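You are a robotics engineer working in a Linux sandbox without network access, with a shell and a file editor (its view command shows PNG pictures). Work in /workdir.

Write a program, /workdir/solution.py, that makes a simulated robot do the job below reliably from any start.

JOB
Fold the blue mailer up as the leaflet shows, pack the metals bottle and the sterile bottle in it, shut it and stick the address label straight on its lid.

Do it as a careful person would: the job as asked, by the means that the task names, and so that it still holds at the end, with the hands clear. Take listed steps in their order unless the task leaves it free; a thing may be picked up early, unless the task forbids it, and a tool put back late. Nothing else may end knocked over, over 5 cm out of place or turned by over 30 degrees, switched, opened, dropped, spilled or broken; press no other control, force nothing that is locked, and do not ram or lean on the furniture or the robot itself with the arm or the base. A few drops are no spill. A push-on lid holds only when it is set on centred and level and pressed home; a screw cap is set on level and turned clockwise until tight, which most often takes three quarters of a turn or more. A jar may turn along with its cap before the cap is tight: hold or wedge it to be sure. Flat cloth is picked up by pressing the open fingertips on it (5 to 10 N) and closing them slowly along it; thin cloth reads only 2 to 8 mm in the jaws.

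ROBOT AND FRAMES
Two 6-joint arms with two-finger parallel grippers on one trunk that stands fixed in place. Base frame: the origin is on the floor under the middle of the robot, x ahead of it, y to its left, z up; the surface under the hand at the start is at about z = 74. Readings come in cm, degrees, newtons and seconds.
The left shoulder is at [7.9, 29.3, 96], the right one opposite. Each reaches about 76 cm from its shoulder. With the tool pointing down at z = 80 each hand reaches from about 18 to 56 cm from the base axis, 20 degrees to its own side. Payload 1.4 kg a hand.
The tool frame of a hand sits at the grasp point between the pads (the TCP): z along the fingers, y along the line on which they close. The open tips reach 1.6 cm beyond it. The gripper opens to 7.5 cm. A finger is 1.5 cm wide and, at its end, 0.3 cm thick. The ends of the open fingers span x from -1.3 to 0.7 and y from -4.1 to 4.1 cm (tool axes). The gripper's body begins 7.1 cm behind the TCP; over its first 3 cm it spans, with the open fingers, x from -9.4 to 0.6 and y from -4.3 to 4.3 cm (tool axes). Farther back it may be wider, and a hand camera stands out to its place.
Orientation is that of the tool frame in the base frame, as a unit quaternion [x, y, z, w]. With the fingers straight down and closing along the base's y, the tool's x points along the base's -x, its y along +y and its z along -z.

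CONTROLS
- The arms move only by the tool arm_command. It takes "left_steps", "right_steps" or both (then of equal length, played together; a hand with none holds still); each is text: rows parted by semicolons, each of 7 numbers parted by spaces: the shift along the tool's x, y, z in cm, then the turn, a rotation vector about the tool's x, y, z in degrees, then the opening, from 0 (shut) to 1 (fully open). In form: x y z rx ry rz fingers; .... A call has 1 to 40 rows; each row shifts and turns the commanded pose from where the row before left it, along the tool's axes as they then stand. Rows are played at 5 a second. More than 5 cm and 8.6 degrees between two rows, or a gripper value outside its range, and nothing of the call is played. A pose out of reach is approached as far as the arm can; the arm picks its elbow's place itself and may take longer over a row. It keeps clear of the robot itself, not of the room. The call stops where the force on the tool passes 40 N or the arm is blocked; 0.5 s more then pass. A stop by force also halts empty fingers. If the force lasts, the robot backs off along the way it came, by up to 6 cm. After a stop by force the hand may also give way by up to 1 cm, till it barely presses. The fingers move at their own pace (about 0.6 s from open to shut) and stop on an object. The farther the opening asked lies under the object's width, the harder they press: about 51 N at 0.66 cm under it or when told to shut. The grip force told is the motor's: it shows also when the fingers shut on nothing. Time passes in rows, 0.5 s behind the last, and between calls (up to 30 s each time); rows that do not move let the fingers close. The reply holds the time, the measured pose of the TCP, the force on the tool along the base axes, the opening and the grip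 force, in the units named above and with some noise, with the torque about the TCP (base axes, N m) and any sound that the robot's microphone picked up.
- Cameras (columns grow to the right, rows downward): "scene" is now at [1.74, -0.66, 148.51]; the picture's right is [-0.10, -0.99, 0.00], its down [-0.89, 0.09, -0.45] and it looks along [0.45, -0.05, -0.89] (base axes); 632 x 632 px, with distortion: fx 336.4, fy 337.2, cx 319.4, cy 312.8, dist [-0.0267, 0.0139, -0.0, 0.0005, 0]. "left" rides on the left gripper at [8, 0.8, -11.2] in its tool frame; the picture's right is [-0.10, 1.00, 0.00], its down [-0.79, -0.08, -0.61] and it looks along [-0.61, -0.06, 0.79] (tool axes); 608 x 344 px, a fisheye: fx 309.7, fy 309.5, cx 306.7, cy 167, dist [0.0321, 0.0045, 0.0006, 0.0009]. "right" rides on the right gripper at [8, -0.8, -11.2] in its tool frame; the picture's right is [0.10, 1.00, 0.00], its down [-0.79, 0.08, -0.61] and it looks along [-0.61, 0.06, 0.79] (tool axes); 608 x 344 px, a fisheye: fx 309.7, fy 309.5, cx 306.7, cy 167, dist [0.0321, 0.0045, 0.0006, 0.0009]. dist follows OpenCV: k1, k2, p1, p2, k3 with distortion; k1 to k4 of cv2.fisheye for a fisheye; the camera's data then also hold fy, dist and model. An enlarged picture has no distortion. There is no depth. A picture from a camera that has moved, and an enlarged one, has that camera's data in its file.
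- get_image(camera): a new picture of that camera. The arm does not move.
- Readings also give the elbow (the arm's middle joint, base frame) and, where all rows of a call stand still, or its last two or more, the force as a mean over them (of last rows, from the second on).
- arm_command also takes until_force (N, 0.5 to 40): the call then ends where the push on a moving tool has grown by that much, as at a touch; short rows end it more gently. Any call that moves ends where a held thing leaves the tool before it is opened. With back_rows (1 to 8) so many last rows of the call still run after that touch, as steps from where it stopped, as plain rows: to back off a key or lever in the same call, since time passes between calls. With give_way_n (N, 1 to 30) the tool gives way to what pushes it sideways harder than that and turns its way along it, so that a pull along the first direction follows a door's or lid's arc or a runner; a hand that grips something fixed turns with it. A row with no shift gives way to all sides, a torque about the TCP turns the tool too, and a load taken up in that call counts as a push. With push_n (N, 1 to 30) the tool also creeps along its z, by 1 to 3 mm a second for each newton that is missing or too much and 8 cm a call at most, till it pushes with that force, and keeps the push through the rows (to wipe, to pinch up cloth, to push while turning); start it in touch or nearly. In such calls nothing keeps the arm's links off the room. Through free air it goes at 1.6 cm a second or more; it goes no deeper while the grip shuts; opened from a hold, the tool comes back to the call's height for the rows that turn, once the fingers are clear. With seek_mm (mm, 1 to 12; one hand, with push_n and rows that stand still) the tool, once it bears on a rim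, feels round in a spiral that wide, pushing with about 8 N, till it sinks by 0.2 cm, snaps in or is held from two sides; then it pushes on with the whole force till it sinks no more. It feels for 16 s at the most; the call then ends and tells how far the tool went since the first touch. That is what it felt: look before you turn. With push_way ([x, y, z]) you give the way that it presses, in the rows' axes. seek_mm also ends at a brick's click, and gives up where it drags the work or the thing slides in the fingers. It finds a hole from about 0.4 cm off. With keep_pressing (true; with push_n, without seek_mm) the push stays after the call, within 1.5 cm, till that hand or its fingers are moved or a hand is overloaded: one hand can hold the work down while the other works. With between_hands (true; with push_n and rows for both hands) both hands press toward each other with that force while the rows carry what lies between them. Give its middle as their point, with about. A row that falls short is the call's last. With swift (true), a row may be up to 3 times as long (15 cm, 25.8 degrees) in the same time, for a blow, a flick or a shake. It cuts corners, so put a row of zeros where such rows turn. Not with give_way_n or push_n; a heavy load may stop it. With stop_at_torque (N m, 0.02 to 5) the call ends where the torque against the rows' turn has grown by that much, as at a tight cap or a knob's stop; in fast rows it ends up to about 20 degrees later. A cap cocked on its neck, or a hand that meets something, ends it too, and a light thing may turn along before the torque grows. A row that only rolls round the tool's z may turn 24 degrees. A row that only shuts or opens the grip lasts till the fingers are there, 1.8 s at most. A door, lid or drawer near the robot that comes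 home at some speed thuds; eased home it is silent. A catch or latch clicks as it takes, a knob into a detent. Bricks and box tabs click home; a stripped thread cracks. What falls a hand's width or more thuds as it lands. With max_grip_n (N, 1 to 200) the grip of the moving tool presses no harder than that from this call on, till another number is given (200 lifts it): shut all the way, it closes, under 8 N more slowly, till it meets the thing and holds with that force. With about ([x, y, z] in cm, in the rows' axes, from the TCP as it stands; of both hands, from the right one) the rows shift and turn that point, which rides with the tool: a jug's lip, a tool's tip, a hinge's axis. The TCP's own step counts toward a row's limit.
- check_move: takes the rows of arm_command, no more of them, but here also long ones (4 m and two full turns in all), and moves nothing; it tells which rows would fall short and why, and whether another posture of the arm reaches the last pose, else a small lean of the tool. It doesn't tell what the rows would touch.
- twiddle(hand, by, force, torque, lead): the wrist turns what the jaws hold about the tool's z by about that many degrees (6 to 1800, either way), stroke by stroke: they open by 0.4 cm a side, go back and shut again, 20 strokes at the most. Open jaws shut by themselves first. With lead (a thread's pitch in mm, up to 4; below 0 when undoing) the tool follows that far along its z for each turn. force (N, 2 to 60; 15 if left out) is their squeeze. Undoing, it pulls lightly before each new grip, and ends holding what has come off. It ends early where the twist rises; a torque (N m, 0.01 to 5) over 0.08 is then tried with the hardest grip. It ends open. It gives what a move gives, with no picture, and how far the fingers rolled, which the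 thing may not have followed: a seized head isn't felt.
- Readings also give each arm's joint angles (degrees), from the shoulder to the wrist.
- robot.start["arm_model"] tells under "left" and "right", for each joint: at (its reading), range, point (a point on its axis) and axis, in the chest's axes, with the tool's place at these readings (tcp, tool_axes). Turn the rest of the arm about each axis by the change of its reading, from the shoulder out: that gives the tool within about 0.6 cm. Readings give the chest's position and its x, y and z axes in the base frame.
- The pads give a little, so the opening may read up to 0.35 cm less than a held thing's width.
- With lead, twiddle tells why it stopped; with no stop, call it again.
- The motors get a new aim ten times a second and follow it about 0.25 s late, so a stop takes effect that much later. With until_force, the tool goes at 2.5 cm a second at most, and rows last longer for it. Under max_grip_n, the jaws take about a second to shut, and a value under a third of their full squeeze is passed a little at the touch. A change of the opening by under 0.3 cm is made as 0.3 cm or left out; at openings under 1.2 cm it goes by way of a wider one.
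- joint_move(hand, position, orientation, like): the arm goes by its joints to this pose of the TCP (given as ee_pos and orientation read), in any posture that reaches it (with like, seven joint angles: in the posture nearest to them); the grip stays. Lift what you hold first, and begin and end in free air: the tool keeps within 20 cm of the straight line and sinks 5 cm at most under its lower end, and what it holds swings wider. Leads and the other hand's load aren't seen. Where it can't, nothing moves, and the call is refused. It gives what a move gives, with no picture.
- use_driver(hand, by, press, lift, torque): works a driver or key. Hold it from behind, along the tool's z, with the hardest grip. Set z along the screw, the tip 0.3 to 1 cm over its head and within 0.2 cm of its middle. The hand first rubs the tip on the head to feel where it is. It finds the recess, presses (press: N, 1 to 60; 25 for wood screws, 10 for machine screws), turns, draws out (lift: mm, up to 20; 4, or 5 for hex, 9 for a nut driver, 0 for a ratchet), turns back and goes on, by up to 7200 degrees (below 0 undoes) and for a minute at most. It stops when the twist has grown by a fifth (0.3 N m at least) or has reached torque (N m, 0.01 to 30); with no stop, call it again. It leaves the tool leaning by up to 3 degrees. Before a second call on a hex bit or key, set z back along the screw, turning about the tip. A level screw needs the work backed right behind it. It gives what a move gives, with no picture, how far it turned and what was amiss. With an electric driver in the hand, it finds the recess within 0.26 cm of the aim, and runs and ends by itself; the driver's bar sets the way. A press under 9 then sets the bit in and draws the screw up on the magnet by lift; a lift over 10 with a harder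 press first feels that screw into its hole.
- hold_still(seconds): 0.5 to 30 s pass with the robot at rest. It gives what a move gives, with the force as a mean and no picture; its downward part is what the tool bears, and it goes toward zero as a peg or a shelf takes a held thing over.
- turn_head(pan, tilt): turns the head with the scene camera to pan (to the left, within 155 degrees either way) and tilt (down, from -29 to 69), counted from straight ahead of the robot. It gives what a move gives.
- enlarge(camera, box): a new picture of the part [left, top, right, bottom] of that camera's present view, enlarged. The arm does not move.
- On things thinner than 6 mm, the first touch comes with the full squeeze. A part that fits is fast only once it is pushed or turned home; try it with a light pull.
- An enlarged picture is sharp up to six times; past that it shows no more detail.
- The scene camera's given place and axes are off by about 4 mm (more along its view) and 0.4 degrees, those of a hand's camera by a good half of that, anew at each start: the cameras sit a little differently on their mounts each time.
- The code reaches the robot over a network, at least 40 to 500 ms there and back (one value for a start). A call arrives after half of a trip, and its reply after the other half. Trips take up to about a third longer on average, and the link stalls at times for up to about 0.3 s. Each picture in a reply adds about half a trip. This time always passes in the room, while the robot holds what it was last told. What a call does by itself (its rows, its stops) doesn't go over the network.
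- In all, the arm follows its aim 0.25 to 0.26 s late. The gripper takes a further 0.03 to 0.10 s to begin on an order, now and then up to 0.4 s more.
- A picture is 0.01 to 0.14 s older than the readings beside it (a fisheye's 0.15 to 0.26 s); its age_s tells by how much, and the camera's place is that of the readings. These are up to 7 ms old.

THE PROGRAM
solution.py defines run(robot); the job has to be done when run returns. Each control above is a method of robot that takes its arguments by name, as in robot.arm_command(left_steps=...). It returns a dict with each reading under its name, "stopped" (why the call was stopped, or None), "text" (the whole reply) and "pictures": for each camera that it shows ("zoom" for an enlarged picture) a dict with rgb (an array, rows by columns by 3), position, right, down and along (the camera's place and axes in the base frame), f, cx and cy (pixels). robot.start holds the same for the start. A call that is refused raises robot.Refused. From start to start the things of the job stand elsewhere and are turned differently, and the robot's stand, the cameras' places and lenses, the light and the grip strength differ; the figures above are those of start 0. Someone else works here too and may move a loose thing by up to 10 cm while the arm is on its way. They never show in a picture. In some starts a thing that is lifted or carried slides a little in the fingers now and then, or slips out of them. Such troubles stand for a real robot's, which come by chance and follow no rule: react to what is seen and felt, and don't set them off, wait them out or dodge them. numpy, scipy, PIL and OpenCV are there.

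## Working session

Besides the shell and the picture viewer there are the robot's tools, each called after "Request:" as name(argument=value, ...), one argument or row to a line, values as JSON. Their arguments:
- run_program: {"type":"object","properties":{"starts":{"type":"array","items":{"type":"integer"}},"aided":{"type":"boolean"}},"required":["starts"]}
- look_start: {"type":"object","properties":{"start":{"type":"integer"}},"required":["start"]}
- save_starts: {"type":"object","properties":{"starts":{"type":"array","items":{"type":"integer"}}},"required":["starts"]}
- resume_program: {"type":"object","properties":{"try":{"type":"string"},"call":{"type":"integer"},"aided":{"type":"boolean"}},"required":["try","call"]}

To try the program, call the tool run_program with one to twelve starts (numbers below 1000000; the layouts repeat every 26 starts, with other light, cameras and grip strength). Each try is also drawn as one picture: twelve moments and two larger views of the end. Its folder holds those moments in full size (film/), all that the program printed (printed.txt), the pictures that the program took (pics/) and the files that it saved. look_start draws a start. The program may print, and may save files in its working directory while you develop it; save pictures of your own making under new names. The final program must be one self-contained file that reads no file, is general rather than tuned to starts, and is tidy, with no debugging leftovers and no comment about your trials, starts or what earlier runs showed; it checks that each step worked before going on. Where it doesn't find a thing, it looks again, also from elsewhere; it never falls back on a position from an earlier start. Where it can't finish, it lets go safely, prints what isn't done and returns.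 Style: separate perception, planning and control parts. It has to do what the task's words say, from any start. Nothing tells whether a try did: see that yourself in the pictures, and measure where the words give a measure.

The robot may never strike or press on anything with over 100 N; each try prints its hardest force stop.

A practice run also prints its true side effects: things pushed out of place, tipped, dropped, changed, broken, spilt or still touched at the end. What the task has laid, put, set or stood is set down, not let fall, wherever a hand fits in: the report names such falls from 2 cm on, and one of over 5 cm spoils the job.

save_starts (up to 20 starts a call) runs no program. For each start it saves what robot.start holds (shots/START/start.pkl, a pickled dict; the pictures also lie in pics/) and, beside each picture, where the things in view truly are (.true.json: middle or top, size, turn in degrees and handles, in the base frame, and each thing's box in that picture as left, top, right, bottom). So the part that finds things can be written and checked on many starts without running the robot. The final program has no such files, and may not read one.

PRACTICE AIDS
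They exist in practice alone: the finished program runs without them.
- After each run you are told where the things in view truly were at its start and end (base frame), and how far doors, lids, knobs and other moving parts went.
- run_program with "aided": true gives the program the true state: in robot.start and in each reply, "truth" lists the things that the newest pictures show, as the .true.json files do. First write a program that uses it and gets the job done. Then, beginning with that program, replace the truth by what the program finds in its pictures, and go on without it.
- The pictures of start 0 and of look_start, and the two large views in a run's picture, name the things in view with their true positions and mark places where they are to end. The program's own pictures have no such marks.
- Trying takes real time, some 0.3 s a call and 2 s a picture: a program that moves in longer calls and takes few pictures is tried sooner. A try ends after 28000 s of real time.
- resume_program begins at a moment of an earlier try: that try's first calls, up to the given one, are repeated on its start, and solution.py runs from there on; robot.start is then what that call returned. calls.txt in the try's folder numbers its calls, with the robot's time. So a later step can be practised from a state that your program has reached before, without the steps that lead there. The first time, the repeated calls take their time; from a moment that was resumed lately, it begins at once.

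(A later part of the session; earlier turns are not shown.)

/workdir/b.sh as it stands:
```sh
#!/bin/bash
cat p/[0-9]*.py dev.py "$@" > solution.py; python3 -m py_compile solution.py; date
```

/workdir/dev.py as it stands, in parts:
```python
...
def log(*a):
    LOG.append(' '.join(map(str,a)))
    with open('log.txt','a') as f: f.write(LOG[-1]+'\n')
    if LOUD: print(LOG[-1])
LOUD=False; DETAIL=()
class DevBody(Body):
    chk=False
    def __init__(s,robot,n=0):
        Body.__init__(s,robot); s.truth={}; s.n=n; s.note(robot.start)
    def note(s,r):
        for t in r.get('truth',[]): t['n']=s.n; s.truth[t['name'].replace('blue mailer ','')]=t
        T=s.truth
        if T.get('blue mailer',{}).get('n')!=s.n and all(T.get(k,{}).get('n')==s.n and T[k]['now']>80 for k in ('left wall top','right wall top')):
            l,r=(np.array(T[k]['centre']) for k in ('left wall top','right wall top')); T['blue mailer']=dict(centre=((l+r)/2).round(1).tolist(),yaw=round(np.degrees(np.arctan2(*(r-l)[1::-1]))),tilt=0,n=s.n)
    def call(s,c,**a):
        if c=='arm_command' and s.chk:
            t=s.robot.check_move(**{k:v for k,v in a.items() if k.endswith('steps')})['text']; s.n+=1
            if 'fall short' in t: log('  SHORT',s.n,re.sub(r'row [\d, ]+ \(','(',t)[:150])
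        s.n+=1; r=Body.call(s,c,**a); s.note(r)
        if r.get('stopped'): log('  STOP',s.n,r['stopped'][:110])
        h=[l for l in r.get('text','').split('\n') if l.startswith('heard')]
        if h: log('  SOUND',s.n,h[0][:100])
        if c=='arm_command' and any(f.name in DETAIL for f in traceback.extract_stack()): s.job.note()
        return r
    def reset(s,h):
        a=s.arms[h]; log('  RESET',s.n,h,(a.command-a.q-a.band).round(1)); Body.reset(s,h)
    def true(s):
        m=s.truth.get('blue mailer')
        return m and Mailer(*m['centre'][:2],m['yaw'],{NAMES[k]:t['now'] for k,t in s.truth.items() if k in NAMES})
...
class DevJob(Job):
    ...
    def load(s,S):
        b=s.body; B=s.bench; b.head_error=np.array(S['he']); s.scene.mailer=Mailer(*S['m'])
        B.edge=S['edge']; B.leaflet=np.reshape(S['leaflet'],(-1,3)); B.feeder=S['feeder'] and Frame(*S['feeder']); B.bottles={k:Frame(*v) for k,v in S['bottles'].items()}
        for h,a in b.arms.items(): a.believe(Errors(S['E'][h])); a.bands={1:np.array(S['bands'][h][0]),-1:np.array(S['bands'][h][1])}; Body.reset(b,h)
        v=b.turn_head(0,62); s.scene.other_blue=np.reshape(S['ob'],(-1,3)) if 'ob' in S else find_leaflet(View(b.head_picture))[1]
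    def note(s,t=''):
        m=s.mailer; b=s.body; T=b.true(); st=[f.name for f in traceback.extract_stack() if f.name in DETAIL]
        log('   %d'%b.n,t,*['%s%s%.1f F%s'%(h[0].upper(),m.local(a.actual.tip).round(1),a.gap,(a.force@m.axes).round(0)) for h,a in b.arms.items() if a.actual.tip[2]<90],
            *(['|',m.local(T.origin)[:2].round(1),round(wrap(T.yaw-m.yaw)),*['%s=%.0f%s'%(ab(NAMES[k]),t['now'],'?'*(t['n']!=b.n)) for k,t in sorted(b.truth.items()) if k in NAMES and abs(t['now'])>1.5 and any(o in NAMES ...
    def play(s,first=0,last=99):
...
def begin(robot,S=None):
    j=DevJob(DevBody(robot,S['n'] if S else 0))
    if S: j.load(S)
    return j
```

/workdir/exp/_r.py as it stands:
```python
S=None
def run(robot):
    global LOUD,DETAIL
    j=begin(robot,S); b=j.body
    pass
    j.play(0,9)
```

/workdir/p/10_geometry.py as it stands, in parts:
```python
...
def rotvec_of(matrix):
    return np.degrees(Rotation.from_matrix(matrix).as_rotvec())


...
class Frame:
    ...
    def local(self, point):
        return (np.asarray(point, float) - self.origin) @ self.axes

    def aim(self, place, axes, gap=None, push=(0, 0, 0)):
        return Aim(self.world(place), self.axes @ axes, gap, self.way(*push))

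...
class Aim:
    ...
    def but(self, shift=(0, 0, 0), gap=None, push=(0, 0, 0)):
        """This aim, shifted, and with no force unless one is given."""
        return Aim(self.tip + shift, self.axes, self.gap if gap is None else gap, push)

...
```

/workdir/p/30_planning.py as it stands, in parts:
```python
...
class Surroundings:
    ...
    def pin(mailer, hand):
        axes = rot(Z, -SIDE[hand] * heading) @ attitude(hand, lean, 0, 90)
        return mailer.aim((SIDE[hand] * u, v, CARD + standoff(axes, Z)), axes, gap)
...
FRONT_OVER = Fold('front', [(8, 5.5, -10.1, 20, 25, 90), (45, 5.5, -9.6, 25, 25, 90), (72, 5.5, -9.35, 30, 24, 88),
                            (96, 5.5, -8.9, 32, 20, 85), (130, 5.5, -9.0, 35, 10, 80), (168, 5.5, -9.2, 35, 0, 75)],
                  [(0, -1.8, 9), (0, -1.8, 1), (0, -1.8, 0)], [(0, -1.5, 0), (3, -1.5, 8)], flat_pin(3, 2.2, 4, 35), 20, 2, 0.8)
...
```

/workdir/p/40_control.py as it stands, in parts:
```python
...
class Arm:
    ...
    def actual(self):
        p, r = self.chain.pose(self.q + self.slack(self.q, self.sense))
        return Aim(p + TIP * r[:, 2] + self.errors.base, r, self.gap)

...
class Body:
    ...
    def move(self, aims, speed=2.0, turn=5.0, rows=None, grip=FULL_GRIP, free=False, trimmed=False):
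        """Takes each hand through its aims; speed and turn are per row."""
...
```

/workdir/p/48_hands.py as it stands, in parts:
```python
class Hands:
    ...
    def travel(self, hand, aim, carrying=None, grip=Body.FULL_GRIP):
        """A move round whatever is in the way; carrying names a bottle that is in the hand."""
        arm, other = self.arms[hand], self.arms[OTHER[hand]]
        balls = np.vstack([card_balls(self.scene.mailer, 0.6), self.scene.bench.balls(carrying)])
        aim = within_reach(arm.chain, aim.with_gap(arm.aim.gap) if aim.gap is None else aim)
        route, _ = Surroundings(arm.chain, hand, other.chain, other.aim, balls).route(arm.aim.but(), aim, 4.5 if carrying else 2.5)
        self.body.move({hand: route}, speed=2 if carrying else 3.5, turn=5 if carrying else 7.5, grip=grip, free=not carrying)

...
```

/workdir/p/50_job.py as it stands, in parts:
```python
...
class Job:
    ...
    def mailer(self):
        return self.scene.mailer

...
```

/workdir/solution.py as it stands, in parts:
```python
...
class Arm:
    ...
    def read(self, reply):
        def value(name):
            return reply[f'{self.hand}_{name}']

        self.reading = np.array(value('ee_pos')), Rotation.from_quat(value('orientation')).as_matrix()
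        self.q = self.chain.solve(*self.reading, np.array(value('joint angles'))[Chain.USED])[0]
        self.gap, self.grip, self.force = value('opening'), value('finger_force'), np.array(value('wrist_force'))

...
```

```bash
cd /workdir && cat > m.py <<'EOF'
#!/usr/bin/env python3
# m.py 'run:call:first:last[:python]' ...   one solution.py for several resume points, told apart by the robot's time
import sys,glob,json,re,subprocess
out='SPECS=[]\n'
for i,spec in enumerate(sys.argv[1:]):
    run,call,first,last,*code=spec.split(':',4); call=int(call)
    d=sorted(glob.glob(f'runs/{run}')+glob.glob(f'runs/{run}_*'))[0]
    S=json.load(open(f'{d}/state{call:04d}.json'))
    t=[float(l.split()[1]) for l in open(d+'/calls.txt') if l.split()[0]==str(call)][0]
    out+=f'def spec{i}(j,b):\n    global LOUD,DETAIL,LIMIT\n    {(code or ["pass"])[0]}\n    j.play({first},{last})\nSPECS.append(({t},{S!r},spec{i}))\n'
out+='''def run(robot):
    t,S,f=min(SPECS,key=lambda s:abs(s[0]-robot.start['time']))
    j=begin(robot,S); j.body.n0=j.body.n
    try: f(j,j.body)
    except Limit: print('LIMIT #%d'%j.body.n)
'''
open('exp/_r.py','w').write(out); subprocess.run(['./b.sh','exp/_r.py'])
EOF
chmod +x m.py
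python3 - <<'EOF'
import re
s=open('/workdir/dev.py').read()
s=s.replace("LOUD=False; DETAIL=()","LOUD=False; DETAIL=(); LIMIT=9999\nclass Limit(BaseException): pass")
s=s.replace("    def call(s,c,**a):\n","    def call(s,c,**a):\n        if s.n>=s.n0+LIMIT: raise Limit\n")
s=s.replace("    chk=False\n","    chk=False; n0=0\n")
open('/workdir/dev.py','w').write(s)
EOF
./m.py "086_start20:168:3:2:DETAIL=('push_round',); j.on=('front',); j.fold_wall(FRONT_OVER,83,76,-36) if (LIMIT:=25) else 0" "086_start4:307:4:4:DETAIL=('push_round',); j.on=('ear','front','back'); LIMIT=27" "086_start9:304:3:2:DETAIL=('pin',); LIMIT=10; j.fold_wall(FRONT_OVER,83,76,-36)"
```

```text
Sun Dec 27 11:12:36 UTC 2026
```

Request:
resume_program(
  try="086_start20",
  call=168,
  aided=true,
)

```text
start 20: the program ran to its end; ended at 413 s after 29 calls; force stops 0; side effects: kit mailer is still touched; picture: runs/087_start20/film.png
truly, at the start (base frame, cm): blue mailer middle [37.1, 5.7, 74.1], turned -92.0 degrees; metals bottle middle [34.9, 36.2, 75.7], turned 122.0 degrees; blue mailer inside top [37.5, 5.6, 74.2], turned -92.0 degrees; sterile bottle middle [55.1, 32.0, 75.7], turned -4.0 degrees; address label middle [40.3, -43.4, 81.5], turned -75.0 degrees; blue mailer left inner wall middle [37.8, 23.2, 74.1], turned to 0.0 degrees (shut 90.0, open 0.0); blue mailer left wall top middle [37.7, 20.5, 74.1], turned to 0.0 degrees (shut 90.0, open 0.0); blue mailer right front ear middle [29.1, -5.7, 74.1], turned to -0.0 degrees (shut 90.0, open 0.0); blue mailer left front ear middle [29.9, 17.6, 74.1], turned to -0.0 degrees (shut 90.0, open 0.0); blue mailer left outer wall middle [37.6, 17.8, 74.1], turned to 0.0 degrees (shut 90.0, open 0.0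); blue mailer right outer wall middle [36.7, -6.4, 74.1], turned to 0.0 degrees (shut 90.0, open 0.0); blue mailer right wall top middle [36.6, -9.2, 74.1], turned to 0.0 degrees (shut 90.0, open 0.0); blue mailer right inner wall middle [36.5, -11.8, 74.1], turned to 0.0 degrees (shut 90.0, open 0.0); blue mailer left back ear middle [45.2, 17.0, 74.1], turned to 0.0 degrees (shut 90.0, open 0.0); blue mailer front wall middle [29.4, 5.9, 74.1], turned to 0.0 degrees (shut 90.0, open 0.0); blue mailer right back ear middle [44.3, -6.2, 74.1], turned to 0.0 degrees (shut 90.0, open 0.0)
truly, at the end (base frame, cm): blue mailer middle [44.8, 3.6, 74.1], turned -92.0 degrees; metals bottle middle [34.9, 36.2, 75.7], turned 122.0 degrees; blue mailer inside top [45.2, 3.5, 74.2], turned -92.0 degrees; sterile bottle middle [55.1, 32.0, 75.7], turned -4.0 degrees; address label middle [40.3, -43.4, 81.5], turned -75.0 degrees; blue mailer back wall middle [51.8, 3.3, 76.0], turned to 48.3 degrees (shut 90.0, open 0.0); blue mailer right outer wall middle [44.3, -8.5, 74.1], turned to 0.2 degrees (shut 90.0, open 0.0); blue mailer right back ear middle [51.2, -8.4, 75.8], turned to 0.0 degrees (shut 90.0, open 0.0); blue mailer front wall middle [38.2, 3.8, 76.2], turned to 56.2 degrees (shut 90.0, open 0.0); blue mailer right wall top middle [44.2, -11.3, 74.1], turned to -0.0 degrees (shut 90.0, open 0.0); blue mailer right front ear middle [37.7, -7.8, 76.0], turned to -0.0 degrees (shut 90.0, open 0.0); blue mailer lid middle [56.9, 3.0, 81.7], turned to -0.1 degrees (shut 90.0, open 0.0); blue mailer right lid wing middle [56.1, -7.4, 82.3], turned to 20.4 degrees (shut 90.0, open 0.0); blue mailer right inner wall middle [44.1, -13.9, 74.1], turned to -0.0 degrees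 (shut 90.0, open 0.0); blue mailer left back ear middle [51.5, 14.7, 76.4], turned to 21.9 degrees (shut 90.0, open 0.0); blue mailer left outer wall middle [45.3, 15.6, 74.1], turned to 0.4 degrees (shut 90.0, open 0.0)
truly, parts that move: blue mailer left inner wall turns from 90 (shut) to 0 (open) degrees: 0 at the start, 0 to 0.1 on the way, 0.1 at the end; blue mailer left wall top turns from 90 (shut) to 0 (open) degrees: 0 at the start, 0 to 1.3 on the way, 0.4 at the end; blue mailer right front ear turns from 90 (shut) to 0 (open) degrees: -0 at the start, -0 to -0 on the way, -0 at the end; blue mailer left front ear turns from 90 (shut) to 0 (open) degrees: -0 at the start, -0 to 1.4 on the way, 0.8 at the end; blue mailer left outer wall turns from 90 (shut) to 0 (open) degrees: 0 at the start, -3.4 to 2.5 on the way, 0.4 at the end; blue mailer right outer wall turns from 90 (shut) to 0 (open) degrees: 0 at the start, 0 to 0.8 on the way, 0.2 at the end; blue mailer right wall top turns from 90 (shut) to 0 (open) degrees: 0 at the start, 0 to 0 on the way, -0 at the end; blue mailer right inner wall turns from 90 (shut) to 0 (open) degrees: 0 at the start, 0 to 0 on the way, -0 at the end
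LIMIT #197
```

Request:
resume_program(
  try="086_start4",
  call=307,
  aided=true,
)

```text
start 4: the program ran to its end; ended at 697 s after 31 calls; force stops 1, the hardest at 49 N; side effects: kit mailer is still touched; picture: runs/088_start4/film.png
truly, at the start (base frame, cm): blue mailer middle [49.1, -1.5, 74.1], turned -63.0 degrees; metals bottle middle [40.4, 31.6, 75.7], turned -50.0 degrees; blue mailer inside top [49.5, -1.3, 74.2], turned -63.0 degrees; sterile bottle middle [60.6, 31.9, 75.7], turned -68.0 degrees; address label middle [36.5, -35.7, 81.5], turned -75.0 degrees; blue mailer left front ear middle [37.0, 5.4, 74.1], turned to -0.0 degrees (shut 90.0, open 0.0); blue mailer left inner wall middle [41.1, 14.1, 74.1], turned to 0.0 degrees (shut 90.0, open 0.0); blue mailer left wall top middle [42.3, 11.7, 74.1], turned to -0.0 degrees (shut 90.0, open 0.0); blue mailer left outer wall middle [43.6, 9.3, 74.1], turned to 0.0 degrees (shut 90.0, open 0.0); blue mailer left back ear middle [50.6, 12.4, 74.1], turned to 0.0 degrees (shut 90.0, open 0.0); blue mailer front wall middle [42.2, -5.0, 74.1], turned to 0.0 degrees (shut 90.0, open 0.0); blue mailer right front ear middle [47.6, -15.3, 74.1], turned to -0.0 degrees (shut 90.0, open 0.0); blue mailer back wall middle [56.1, 2.1, 74.1], turned to 0.0 degrees (shut 90.0, open 0.0); blue mailer left lid wing middle [58.2, 15.1, 74.1], turned to 0.0 degrees (shut 90.0, open 0.0); label feeder middle [40.6, -34.6, 77.7], turned -75.0 degrees; blue mailer right outer wall middle [54.6, -12.2, 74.1], turned to -0.0 degrees (shut 90.0, open 0.0)
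truly, at the end (base frame, cm): blue mailer middle [38.9, 2.0, 74.1], turned -87.0 degrees; metals bottle middle [34.0, 52.5, 75.7], turned -60.0 degrees; blue mailer inside top [39.3, 2.0, 74.2], turned -87.0 degrees; sterile bottle middle [45.3, 51.9, 75.7], turned -89.0 degrees; address label middle [36.5, -35.7, 81.5], turned -75.0 degrees; blue mailer front wall middle [33.5, 1.7, 76.6], turned to 86.7 degrees (shut 90.0, open 0.0); blue mailer right outer wall middle [39.6, -10.1, 74.1], turned to 0.2 degrees (shut 90.0, open 0.0); blue mailer right front ear middle [32.5, -9.3, 76.3], turned to -45.2 degrees (shut 90.0, open 0.0); blue mailer back wall middle [44.7, 2.3, 76.6], turned to 79.8 degrees (shut 90.0, open 0.0); blue mailer left front ear middle [31.5, 12.8, 76.4], turned to -37.4 degrees (shut 90.0, open 0.0); blue mailer right back ear middle [45.8, -9.2, 76.3], turned to -12.3 degrees (shut 90.0, open 0.0); blue mailer right wall top middle [39.8, -12.8, 74.1], turned to 0.8 degrees (shut 90.0, open 0.0); blue mailer lid middle [46.0, 2.4, 84.1], turned to 0.7 degrees (shut 90.0, open 0.0); blue mailer right inner wall middle [39.9, -15.5, 74.2], turned to -0.1 degrees (shut 90.0, open 0.0); blue mailer right lid wing middle [46.6, -8.2, 84.3], turned to 0.4 degrees (shut 90.0, open 0.0); blue mailer left wall top middle [38.1, 16.8, 74.1], turned to -1.1 degrees (shut 90.0, open 0.0)
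truly, parts that move: blue mailer left front ear turns from 90 (shut) to 0 (open) degrees: -0 at the start, -80.8 to 1.6 on the way, -37.4 at the end; blue mailer left inner wall turns from 90 (shut) to 0 (open) degrees: 0 at the start, -0.3 to 2.2 on the way, 1 at the end; blue mailer left wall top turns from 90 (shut) to 0 (open) degrees: -0 at the start, -1.2 to 4.1 on the way, -1.1 at the end; blue mailer left outer wall turns from 90 (shut) to 0 (open) degrees: 0 at the start, -5.1 to 4.1 on the way, 0.3 at the end; blue mailer left back ear turns from 90 (shut) to 0 (open) degrees: 0 at the start, -29.4 to 137.1 on the way, 72.6 at the end; blue mailer front wall turns from 90 (shut) to 0 (open) degrees: 0 at the start, 0 to 164.2 on the way, 86.7 at the end; blue mailer right front ear turns from 90 (shut) to 0 (open) degrees: -0 at the start, -80.8 to 0.1 on the way, -45.2 at the end; blue mailer back wall turns from 90 (shut) to 0 (open) degrees: 0 at the start, -0.1 to 154.1 on the way, 79.8 at the end
LIMIT #338
```

Request:
resume_program(
  try="086_start9",
  call=304,
  aided=true,
)

```text
start 9: the program ran to its end; ended at 673 s after 14 calls; force stops 3, the hardest at 40 N; side effects: none; picture: runs/089_start9/film.png
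truly, at the start (base frame, cm): blue mailer middle [49.9, -2.5, 74.1], turned 109.0 degrees; metals bottle middle [53.2, 35.5, 75.7], turned 3.0 degrees; blue mailer inside top [49.5, -2.7, 74.2], turned 109.0 degrees; sterile bottle middle [48.8, 25.1, 75.7], turned -111.0 degrees; address label middle [48.9, -29.6, 81.5], turned -120.0 degrees; blue mailer tuck flap middle [28.2, -9.8, 74.1], turned to -0.0 degrees (shut 90.0, open 0.0); blue mailer lid middle [35.2, -7.5, 74.1], turned to -0.0 degrees (shut 90.0, open 0.0); blue mailer left lid wing middle [38.4, -17.6, 74.1], turned to 0.0 degrees (shut 90.0, open 0.0); blue mailer back wall middle [42.5, -5.0, 74.1], turned to -0.0 degrees (shut 90.0, open 0.0); blue mailer right lid wing middle [31.6, 2.5, 74.1], turned to 0.0 degrees (shut 90.0, open 0.0); blue mailer left back ear middle [46.3, -16.0, 74.1], turned to 0.0 degrees (shut 90.0, open 0.0); blue mailer right back ear middle [38.9, 6.1, 74.1], turned to 0.0 degrees (shut 90.0, open 0.0); blue mailer left outer wall middle [53.7, -14.0, 74.1], turned to -0.0 degrees (shut 90.0, open 0.0); blue mailer left wall top middle [54.6, -16.6, 74.1], turned to 0.0 degrees (shut 90.0, open 0.0); blue mailer right outer wall middle [46.0, 8.9, 74.1], turned to 0.0 degrees (shut 90.0, open 0.0); blue mailer left inner wall middle [55.4, -19.2, 74.1], turned to 0.0 degrees (shut 90.0, open 0.0)
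truly, at the end (base frame, cm): blue mailer middle [44.0, 13.4, 74.1], turned -94.0 degrees; metals bottle middle [53.2, 35.5, 75.7], turned 3.0 degrees; blue mailer inside top [44.4, 13.4, 74.2], turned -94.0 degrees; sterile bottle middle [44.1, 51.6, 75.7], turned -90.0 degrees; address label middle [48.9, -29.6, 81.5], turned -120.0 degrees; blue mailer back wall middle [51.1, 12.9, 75.9], turned to 46.5 degrees (shut 90.0, open 0.0); blue mailer right back ear middle [50.2, 1.3, 75.8], turned to 0.5 degrees (shut 90.0, open 0.0); blue mailer right outer wall middle [43.3, 1.3, 74.1], turned to 0.1 degrees (shut 90.0, open 0.0); blue mailer lid middle [56.3, 12.6, 81.5], turned to 0.2 degrees (shut 90.0, open 0.0); blue mailer front wall middle [36.4, 13.9, 74.8], turned to 17.2 degrees (shut 90.0, open 0.0); blue mailer right lid wing middle [55.3, 2.2, 82.1], turned to 21.3 degrees (shut 90.0, open 0.0); blue mailer right wall top middle [43.1, -1.4, 74.1], turned to -0.1 degrees (shut 90.0, open 0.0); blue mailer right front ear middle [35.8, 2.3, 74.8], turned to 0.1 degrees (shut 90.0, open 0.0); blue mailer left back ear middle [51.1, 24.4, 76.4], turned to 21.9 degrees (shut 90.0, open 0.0); blue mailer right inner wall middle [42.9, -4.1, 74.1], turned to -0.1 degrees (shut 90.0, open 0.0); blue mailer left outer wall middle [44.8, 25.5, 74.1], turned to 0.2 degrees (shut 90.0, open 0.0)
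truly, parts that move: blue mailer tuck flap turns from 90 (shut) to 0 (open) degrees: -0 at the start, -1.3 to 0.3 on the way, -1.3 at the end; blue mailer lid turns from 90 (shut) to 0 (open) degrees: -0 at the start, -5.6 to 6.7 on the way, 0.2 at the end; blue mailer left lid wing turns from 90 (shut) to 0 (open) degrees: 0 at the start, 0 to 0.7 on the way, 0.6 at the end; blue mailer back wall turns from 90 (shut) to 0 (open) degrees: -0 at the start, -0.3 to 96.9 on the way, 46.5 at the end; blue mailer right lid wing turns from 90 (shut) to 0 (open) degrees: 0 at the start, 0 to 45.8 on the way, 21.3 at the end; blue mailer left back ear turns from 90 (shut) to 0 (open) degrees: 0 at the start, 0 to 54.8 on the way, 21.9 at the end; blue mailer right back ear turns from 90 (shut) to 0 (open) degrees: 0 at the start, 0 to 0.6 on the way, 0.5 at the end; blue mailer left outer wall turns from 90 (shut) to 0 (open) degrees: -0 at the start, -0.6 to 4.5 on the way, 0.2 at the end
LIMIT #318
```

```bash
cd /workdir && for r in 087_start20 088_start4 089_start9; do echo "--- $r"; cut -c1-190 runs/$r/log.txt; done
```

```text
--- 087_start20
   184  L[ -5.4 -12.1   9.8]0.0 F[1. 1. 3.] R[2.8 2.8 1.4]4.0 F[ 0.  2. 21.] | [0.5 0.3] 1 front=16
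   185  L[ -5.6 -11.9   0.8]0.0 F[1. 0. 2.] R[2.8 2.9 1.5]4.0 F[ 0. -0. 21.] | [0.5 0.3] 1 front=16
   186  L[ -5.4 -10.1   0.9]0.0 F[ 2.  1. -2.] R[2.8 2.9 1.5]4.0 F[ 1.  1. 22.] | [0.5 0.3] 1 front=16
   187  L[-5.5 -9.9  1.5]0.0 F[-0. -2. -4.] R[2.8 2.9 1.5]4.0 F[ 0.  0. 22.] | [0.5 0.3] 1 front=24
   188  L[-5.6 -9.6  2.1]0.0 F[ 1. -3. -4.] R[2.8 2.9 1.5]4.0 F[ 1.  0. 20.] | [0.5 0.3] 1 front=32
   189  L[-5.7 -9.4  2.4]0.0 F[ 1. -5. -3.] R[2.8 2.9 1.5]4.0 F[ 1.  0. 22.] | [0.5 0.3] 1 front=36
   190  L[-5.7 -9.2  2.5]0.0 F[-0. -4. -3.] R[2.8 2.9 1.5]4.0 F[ 0.  1. 20.] | [0.5 0.3] 1 front=38
   191  L[-5.7 -8.9  2.9]0.0 F[-0. -8.  0.] R[2.8 2.9 1.5]4.0 F[ 1. -0. 21.] | [0.5 0.3] 1 front=43
   192  L[-5.7 -6.9  4.2]0.0 F[ 1. -3. -4.] R[2.8 2.9 1.5]4.0 F[ 1.  1. 21.] | [0.5 0.3] 1 front=73
   193  L[-5.6 -4.5  4.6]0.0 F[-1. -6.  1.] R[2.8 2.9 1.5]4.0 F[ 1.  1. 21.] | [0.5 0.3] 1 front=107
   194  L[-5.9 -1.7  4.5]0.0 F[-1. -5.  1.] R[2.8 2.9 1.5]4.0 F[ 0.  1. 22.] | [0.5 0.3] 1 front=58
   195  L[-7.2 -0.9  1.1]0.0 F[-0. -3.  2.] R[2.8 2.9 1.5]4.0 F[ 1. -0. 21.] | [0.5 0.3] 1 front=58
   196  L[-8.5 -7.7 11.7]0.0 F[ 1. -0. -3.] R[2.8 2.9 1.5]4.0 F[ 0.  1. 20.] | [0.5 0.3] 1 front=56
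 push_round#183-196 left front 0.1
--- 088_start4
== 4 turning the ears in
   318  L[-18.3   9.6  12.4]0.0 F[-1.  0. -1.] R[ 3.9 -0.4  1.2]5.5 F[-1.  1. 21.] | [ 0.1 -0. ] 0 back=88 front=92 LBE=-5 LFE=-45? RBE=-12 RFE=-45
   319  L[-15.3   9.4   3.8]0.0 F[-0.  0.  2.] R[ 3.9 -0.4  1.2]5.5 F[-1.  1. 21.] | [ 0.1 -0. ] 0 back=88 front=92 LBE=-5 LFE=-45? RBE=-12 RFE=-45
   320  L[-12.2   7.7   2. ]0.0 F[ 0.  4. -3.] R[ 3.9 -0.4  1.2]5.5 F[-2.  0. 21.] | [ 0.1 -0. ] 0 back=88 front=92 LBE=-5 LFE=-45? RBE=-12 RFE=-45
   321  L[-13.1   6.5   1.8]0.0 F[ 1.  3. -3.] R[ 3.9 -0.4  1.2]5.5 F[-2.  0. 21.] | [ 0.1 -0. ] 0 back=88 front=92 LFE=-45? RBE=-12 RFE=-45
   322  L[-13.    5.1   2. ]0.0 F[ 1.  4. -2.] R[ 3.9 -0.4  1.2]5.5 F[-2.  1. 22.] | [ 0.1 -0. ] 0 back=88 front=92 LBE=21 LFE=-45? RBE=-12 RFE=-45
   323  L[-12.7   3.8   2.1]0.0 F[-0.  4. -3.] R[ 3.9 -0.4  1.2]5.5 F[-0.  0. 22.] | [ 0.1 -0. ] 0 back=88 front=92 LBE=40 LFE=-45? RBE=-12 RFE=-45
   324  L[-12.3   2.9   1.9]0.0 F[-1.  3. -3.] R[ 3.9 -0.4  1.2]5.5 F[-2. -0. 21.] | [ 0.1 -0. ] 0 back=88 front=92 LBE=51 LFE=-45 RBE=-12 RFE=-45
   325  L[-11.6   2.3   1.9]0.0 F[-1.  2. -2.] R[ 3.9 -0.4  1.2]5.5 F[-0.  1. 22.] | [ 0.2 -0.1] 0 back=88 front=92 LBE=65 LFE=-45 RBE=-12 RFE=-45
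   326  L[-10.2   1.8   2.2]0.0 F[-1.  2. -4.] R[ 3.9 -0.4  1.2]5.5 F[-0.  1. 21.] | [ 0.2 -0.1] 0 back=84 front=92 LBE=84 LFE=-45 RBE=-12 RFE=-45
   327  L[-9.   2.   2.3]0.0 F[-2.  0.  1.] R[ 4.  -0.4  1.2]5.5 F[-1.  1. 22.] | [ 0.2 -0.1] 0 back=84 front=92 LBE=100 LFE=-45 RBE=-12 RFE=-45
   328  L[-7.8  2.   2.1]0.0 F[-2.  1.  2.] R[ 4.  -0.4  1.2]5.5 F[-2.  0. 22.] | [ 0.2 -0.1] 0 back=84 front=92 LBE=115 LFE=-45 RBE=-12 RFE=-45
   329  L[-7.   2.7  2.2]0.0 F[-1.  1.  2.] R[ 4.  -0.4  1.2]5.5 F[-2.  0. 21.] | [ 0.2 -0.1] 0 back=80 front=92 LBE=129 LFE=-45 RBE=-12 RFE=-45
   330  L[-6.5  2.9  1.9]0.0 F[-2.  1.  2.] R[ 4.  -0.4  1.2]5.5 F[-0.  0. 21.] | [ 0.2 -0.1] 0 back=80 front=92 LBE=137 LFE=-45 RBE=-12 RFE=-45
   331  L[-18.6   1.7  10.8]0.0 F[ 1. -0. -3.] R[ 4.  -0.4  1.2]5.5 F[-1.  2. 21.] | [ 0.2 -0.1] 0 back=80 front=92 LBE=137? LFE=-45? RBE=-12 RFE=-45
 push_round#317-331 left back ear 0.0
   332  L[-18.1  -7.9  12.8]0.0 F[-0.  2.  2.] R[ 4.  -0.4  1.2]5.5 F[-1.  1. 22.] | [ 0.2 -0.1] 0 back=80 front=92 LBE=73 LFE=-45 RBE=-12 RFE=-45
   333  L[-15.1  -7.9   4.8]0.0 F[-1.  0.  3.] R[ 4.  -0.4  1.2]5.5 F[-1.  0. 21.] | [ 0.2 -0.1] 0 back=80 front=92 LBE=73? LFE=-45 RBE=-12 RFE=-45
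   334  L[-13.   -8.7   2.9]0.0 F[-6. -8. 20.] R[ 4.  -0.4  1.2]5.5 F[-2.  2. 20.] | [ 0.2 -0.1] 0 back=80 front=84 LBE=73? LFE=-45 RBE=-12 RFE=-45
  STOP 335 stopped in row 1 (left hand): the force on the tool passed its limit at 49 N (the readings are from after the 
   335  L[-12.3  -7.4   2.5]0.2 F[-0. -3.  6.] R[3.9 0.3 1.7]5.5 F[ 0. -1.  6.] | [0.4 0.1] -1 back=80 front=84 LBE=73 LFE=-39 RBE=-12 RFE=-45
   336  L[-12.4  -8.1   2.6]0.2 F[2. 2. 0.] R[ 3.8 -0.4  1.3]5.5 F[-2.  3. 22.] | [-0.  -0.2] 1 back=80 front=87 LBE=73 LFE=-36 RBE=-12 RFE=-45
  !push_round#331-336: stopped in row 1 (left hand): the force on the tool passed its limit at 49 N (th
--- 089_start9
   314  R[ 7.   1.3 11.5]4.0 F[ 4. -5.  0.] | [ 0.4 -0.2] 0
   316  R[3.1 2.3 1.6]4.0 F[ 5. -4.  1.] | [ 0.4 -0.2] 0
  STOP 317 stopped in row 7 (right hand): the arm was blocked (hand on something outside); the commanded pose is now the 
   317  R[2.  3.1 2.5]4.0 F[2. 1. 6.] | [ 0.4 -0.2] 0
  !pin#313-317: stopped in row 7 (right hand): the arm was blocked (hand on something outside); 
```

View /workdir/runs/089_start9/film.png

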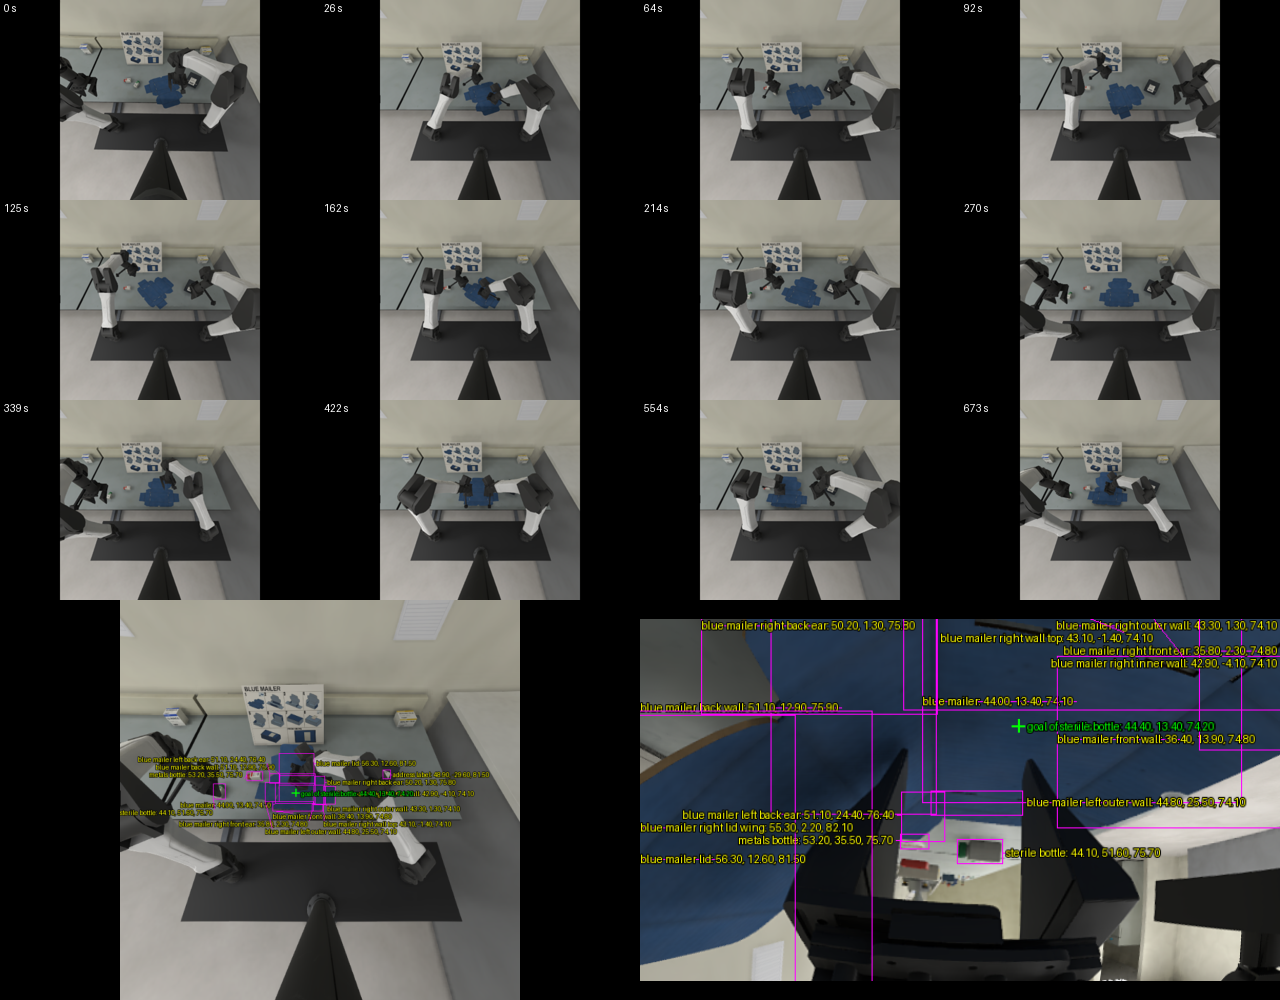

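```bash
cd /workdir && python3 - <<'EOF'
s=open('/workdir/dev.py').read()
s=s.replace("""        if c=='arm_command' and any(f.name in DETAIL for f in traceback.extract_stack()): s.job.note()
""","""        if c=='arm_command' and any(f.name in DETAIL for f in traceback.extract_stack()):
            s.job.note()
            if s.joints:
                for h,m in s.arms.items():
                    if h+'_steps' in a: log('       aim',s.job.mailer.local(m.aim.tip).round(1),'push',m.aim.push@s.job.mailer.axes,'q',m.q.round(),'lag',m.goal-m.q,'trim',m.trim,'off %.1f %.0f'%(np.linalg.norm(m.sent[0]-m.reading[0]),np.linalg.norm(rotvec_of(m.sent[1].T@m.reading[1]))),a[h+'_steps'].count(';')+1)
""").replace("chk=False; n0=0","chk=False; joints=False; n0=0")
open('/workdir/dev.py','w').write(s)
EOF
cat > /tmp/blk.txt <<'EOF'
DETAIL=('spec1',); b.joints=True; A=FRONT_OVER.pin(j.mailer,'right'); j.hands.travel('right',A.but(6*Z)); b.move({'right':A.but(Z)},free=True); b.move({'right':A.but(push=-8*Z)},speed=.5); A=b.arms['right'].actual.but(gap=4)
    for f in range(10,38,3):
        try: b.move({'right':A.but(push=-f*Z)},rows=3)
        except Stopped: pass
    b.move({'right':A.but(Z)},rows=5)
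    for f in (14,17,20,23):
        try: b.move({'right':[A,A.but(push=-f*Z)]},speed=.5)
        except Stopped: pass
        b.move({'right':A.but(Z)},rows=5)
EOF
./m.py "086_start20:168:3:2:DETAIL=('push_round',); b.joints=True; j.on=('front',); j.fold_wall(FRONT_OVER,83,76,-36) if (LIMIT:=24) else 0" "086_start9:304:3:2:$(cat /tmp/blk.txt)"
```

```text
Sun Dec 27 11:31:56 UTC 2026
```

Request:
resume_program(
  try="086_start20",
  call=168,
  aided=true,
)

```text
start 20: the program ran to its end; ended at 404 s after 28 calls; force stops 0; side effects: kit mailer is still touched; picture: runs/090_start20/film.png
truly, at the start (base frame, cm): blue mailer middle [37.1, 5.7, 74.1], turned -92.0 degrees; metals bottle middle [34.9, 36.2, 75.7], turned 122.0 degrees; blue mailer inside top [37.5, 5.6, 74.2], turned -92.0 degrees; sterile bottle middle [55.1, 32.0, 75.7], turned -4.0 degrees; address label middle [40.3, -43.4, 81.5], turned -75.0 degrees; blue mailer left inner wall middle [37.8, 23.2, 74.1], turned to 0.0 degrees (shut 90.0, open 0.0); blue mailer left wall top middle [37.7, 20.5, 74.1], turned to 0.0 degrees (shut 90.0, open 0.0); blue mailer right front ear middle [29.1, -5.7, 74.1], turned to -0.0 degrees (shut 90.0, open 0.0); blue mailer left front ear middle [29.9, 17.6, 74.1], turned to -0.0 degrees (shut 90.0, open 0.0); blue mailer left outer wall middle [37.6, 17.8, 74.1], turned to 0.0 degrees (shut 90.0, open 0.0); blue mailer right outer wall middle [36.7, -6.4, 74.1], turned to 0.0 degrees (shut 90.0, open 0.0); blue mailer right wall top middle [36.6, -9.2, 74.1], turned to 0.0 degrees (shut 90.0, open 0.0); blue mailer right inner wall middle [36.5, -11.8, 74.1], turned to 0.0 degrees (shut 90.0, open 0.0); blue mailer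 left back ear middle [45.2, 17.0, 74.1], turned to 0.0 degrees (shut 90.0, open 0.0); blue mailer front wall middle [29.4, 5.9, 74.1], turned to 0.0 degrees (shut 90.0, open 0.0); blue mailer right back ear middle [44.3, -6.2, 74.1], turned to 0.0 degrees (shut 90.0, open 0.0)
truly, at the end (base frame, cm): blue mailer middle [44.8, 3.6, 74.1], turned -93.0 degrees; metals bottle middle [34.9, 36.2, 75.7], turned 122.0 degrees; blue mailer inside top [45.2, 3.5, 74.2], turned -93.0 degrees; sterile bottle middle [55.1, 32.0, 75.7], turned -4.0 degrees; address label middle [40.3, -43.4, 81.5], turned -75.0 degrees; blue mailer left outer wall middle [45.3, 15.6, 74.1], turned to 0.3 degrees (shut 90.0, open 0.0); blue mailer back wall middle [51.8, 3.2, 76.0], turned to 48.3 degrees (shut 90.0, open 0.0); blue mailer left front ear middle [38.9, 15.5, 76.1], turned to 0.7 degrees (shut 90.0, open 0.0); blue mailer left wall top middle [45.5, 18.4, 74.1], turned to 0.4 degrees (shut 90.0, open 0.0); blue mailer left back ear middle [51.5, 14.7, 76.4], turned to 21.9 degrees (shut 90.0, open 0.0); blue mailer right outer wall middle [44.3, -8.5, 74.1], turned to 0.2 degrees (shut 90.0, open 0.0); blue mailer right back ear middle [51.1, -8.4, 75.8], turned to 0.0 degrees (shut 90.0, open 0.0); blue mailer left inner wall middle [45.6, 21.1, 74.2], turned to 0.1 degrees (shut 90.0, open 0.0); blue mailer front wall middle [38.3, 3.9, 76.2], turned to 59.5 degrees (shut 90.0, open 0.0); blue mailer right wall top middle [44.1, -11.3, 74.1], turned to -0.0 degrees (shut 90.0, open 0.0); blue mailer right front ear middle [37.8, -7.8, 76.1], turned to -0.0 degrees (shut 90.0, open 0.0)
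truly, parts that move: blue mailer left inner wall turns from 90 (shut) to 0 (open) degrees: 0 at the start, 0 to 0.1 on the way, 0.1 at the end; blue mailer left wall top turns from 90 (shut) to 0 (open) degrees: 0 at the start, 0 to 0.4 on the way, 0.4 at the end; blue mailer right front ear turns from 90 (shut) to 0 (open) degrees: -0 at the start, -0 to -0 on the way, -0 at the end; blue mailer left front ear turns from 90 (shut) to 0 (open) degrees: -0 at the start, -0 to 0.9 on the way, 0.7 at the end; blue mailer left outer wall turns from 90 (shut) to 0 (open) degrees: 0 at the start, 0 to 0.6 on the way, 0.3 at the end; blue mailer right outer wall turns from 90 (shut) to 0 (open) degrees: 0 at the start, 0 to 0.3 on the way, 0.2 at the end; blue mailer right wall top turns from 90 (shut) to 0 (open) degrees: 0 at the start, 0 to 0 on the way, -0 at the end; blue mailer right inner wall turns from 90 (shut) to 0 (open) degrees: 0 at the start, 0 to 0 on the way, -0 at the end
LIMIT #196
```

Request:
resume_program(
  try="086_start9",
  call=304,
  aided=true,
)

```text
start 9: the program ran to its end; ended at 693 s after 26 calls; force stops 0; side effects: none; picture: runs/091_start9/film.png
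truly, at the start (base frame, cm): blue mailer middle [49.9, -2.5, 74.1], turned 109.0 degrees; metals bottle middle [53.2, 35.5, 75.7], turned 3.0 degrees; blue mailer inside top [49.5, -2.7, 74.2], turned 109.0 degrees; sterile bottle middle [48.8, 25.1, 75.7], turned -111.0 degrees; address label middle [48.9, -29.6, 81.5], turned -120.0 degrees; blue mailer tuck flap middle [28.2, -9.8, 74.1], turned to -0.0 degrees (shut 90.0, open 0.0); blue mailer lid middle [35.2, -7.5, 74.1], turned to -0.0 degrees (shut 90.0, open 0.0); blue mailer left lid wing middle [38.4, -17.6, 74.1], turned to 0.0 degrees (shut 90.0, open 0.0); blue mailer back wall middle [42.5, -5.0, 74.1], turned to -0.0 degrees (shut 90.0, open 0.0); blue mailer right lid wing middle [31.6, 2.5, 74.1], turned to 0.0 degrees (shut 90.0, open 0.0); blue mailer left back ear middle [46.3, -16.0, 74.1], turned to 0.0 degrees (shut 90.0, open 0.0); blue mailer right back ear middle [38.9, 6.1, 74.1], turned to 0.0 degrees (shut 90.0, open 0.0); blue mailer left outer wall middle [53.7, -14.0, 74.1], turned to -0.0 degrees (shut 90.0, open 0.0); blue mailer left wall top middle [54.6, -16.6, 74.1], turned to 0.0 degrees (shut 90.0, open 0.0); blue mailer right outer wall middle [46.0, 8.9, 74.1], turned to 0.0 degrees (shut 90.0, open 0.0); blue mailer left inner wall middle [55.4, -19.2, 74.1], turned to 0.0 degrees (shut 90.0, open 0.0)
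truly, at the end (base frame, cm): blue mailer middle [43.9, 13.0, 74.1], turned -94.0 degrees; metals bottle middle [53.2, 35.5, 75.7], turned 3.0 degrees; blue mailer inside top [44.3, 13.0, 74.2], turned -94.0 degrees; sterile bottle middle [44.1, 51.6, 75.7], turned -90.0 degrees; address label middle [48.9, -29.6, 81.5], turned -120.0 degrees; blue mailer back wall middle [50.9, 12.5, 75.9], turned to 46.5 degrees (shut 90.0, open 0.0); blue mailer right back ear middle [50.0, 0.9, 75.8], turned to 0.5 degrees (shut 90.0, open 0.0); blue mailer right outer wall middle [43.1, 0.9, 74.1], turned to 0.4 degrees (shut 90.0, open 0.0); blue mailer front wall middle [36.3, 13.5, 74.8], turned to 17.2 degrees (shut 90.0, open 0.0); blue mailer lid middle [56.2, 12.1, 81.5], turned to 0.2 degrees (shut 90.0, open 0.0); blue mailer right wall top middle [42.9, -1.8, 74.1], turned to -0.1 degrees (shut 90.0, open 0.0); blue mailer right lid wing middle [55.1, 1.7, 82.1], turned to 21.3 degrees (shut 90.0, open 0.0); blue mailer right front ear middle [35.6, 1.9, 74.8], turned to 0.1 degrees (shut 90.0, open 0.0); blue mailer right inner wall middle [42.7, -4.5, 74.1], turned to -0.1 degrees (shut 90.0, open 0.0); blue mailer left back ear middle [51.0, 24.0, 76.4], turned to 21.9 degrees (shut 90.0, open 0.0); blue mailer left outer wall middle [44.8, 25.1, 74.1], turned to 0.1 degrees (shut 90.0, open 0.0)
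truly, parts that move: blue mailer tuck flap turns from 90 (shut) to 0 (open) degrees: -0 at the start, -1.3 to -0 on the way, -1.3 at the end; blue mailer lid turns from 90 (shut) to 0 (open) degrees: -0 at the start, -0 to 0.2 on the way, 0.2 at the end; blue mailer left lid wing turns from 90 (shut) to 0 (open) degrees: 0 at the start, 0 to 0 on the way, 0 at the end; blue mailer back wall turns from 90 (shut) to 0 (open) degrees: -0 at the start, -0 to 46.7 on the way, 46.5 at the end; blue mailer right lid wing turns from 90 (shut) to 0 (open) degrees: 0 at the start, 0 to 21.3 on the way, 21.3 at the end; blue mailer left back ear turns from 90 (shut) to 0 (open) degrees: 0 at the start, 0 to 21.9 on the way, 21.9 at the end; blue mailer right back ear turns from 90 (shut) to 0 (open) degrees: 0 at the start, 0 to 0.5 on the way, 0.5 at the end; blue mailer left outer wall turns from 90 (shut) to 0 (open) degrees: -0 at the start, -0 to 0.4 on the way, 0.1 at the end
THROUGH #330
```

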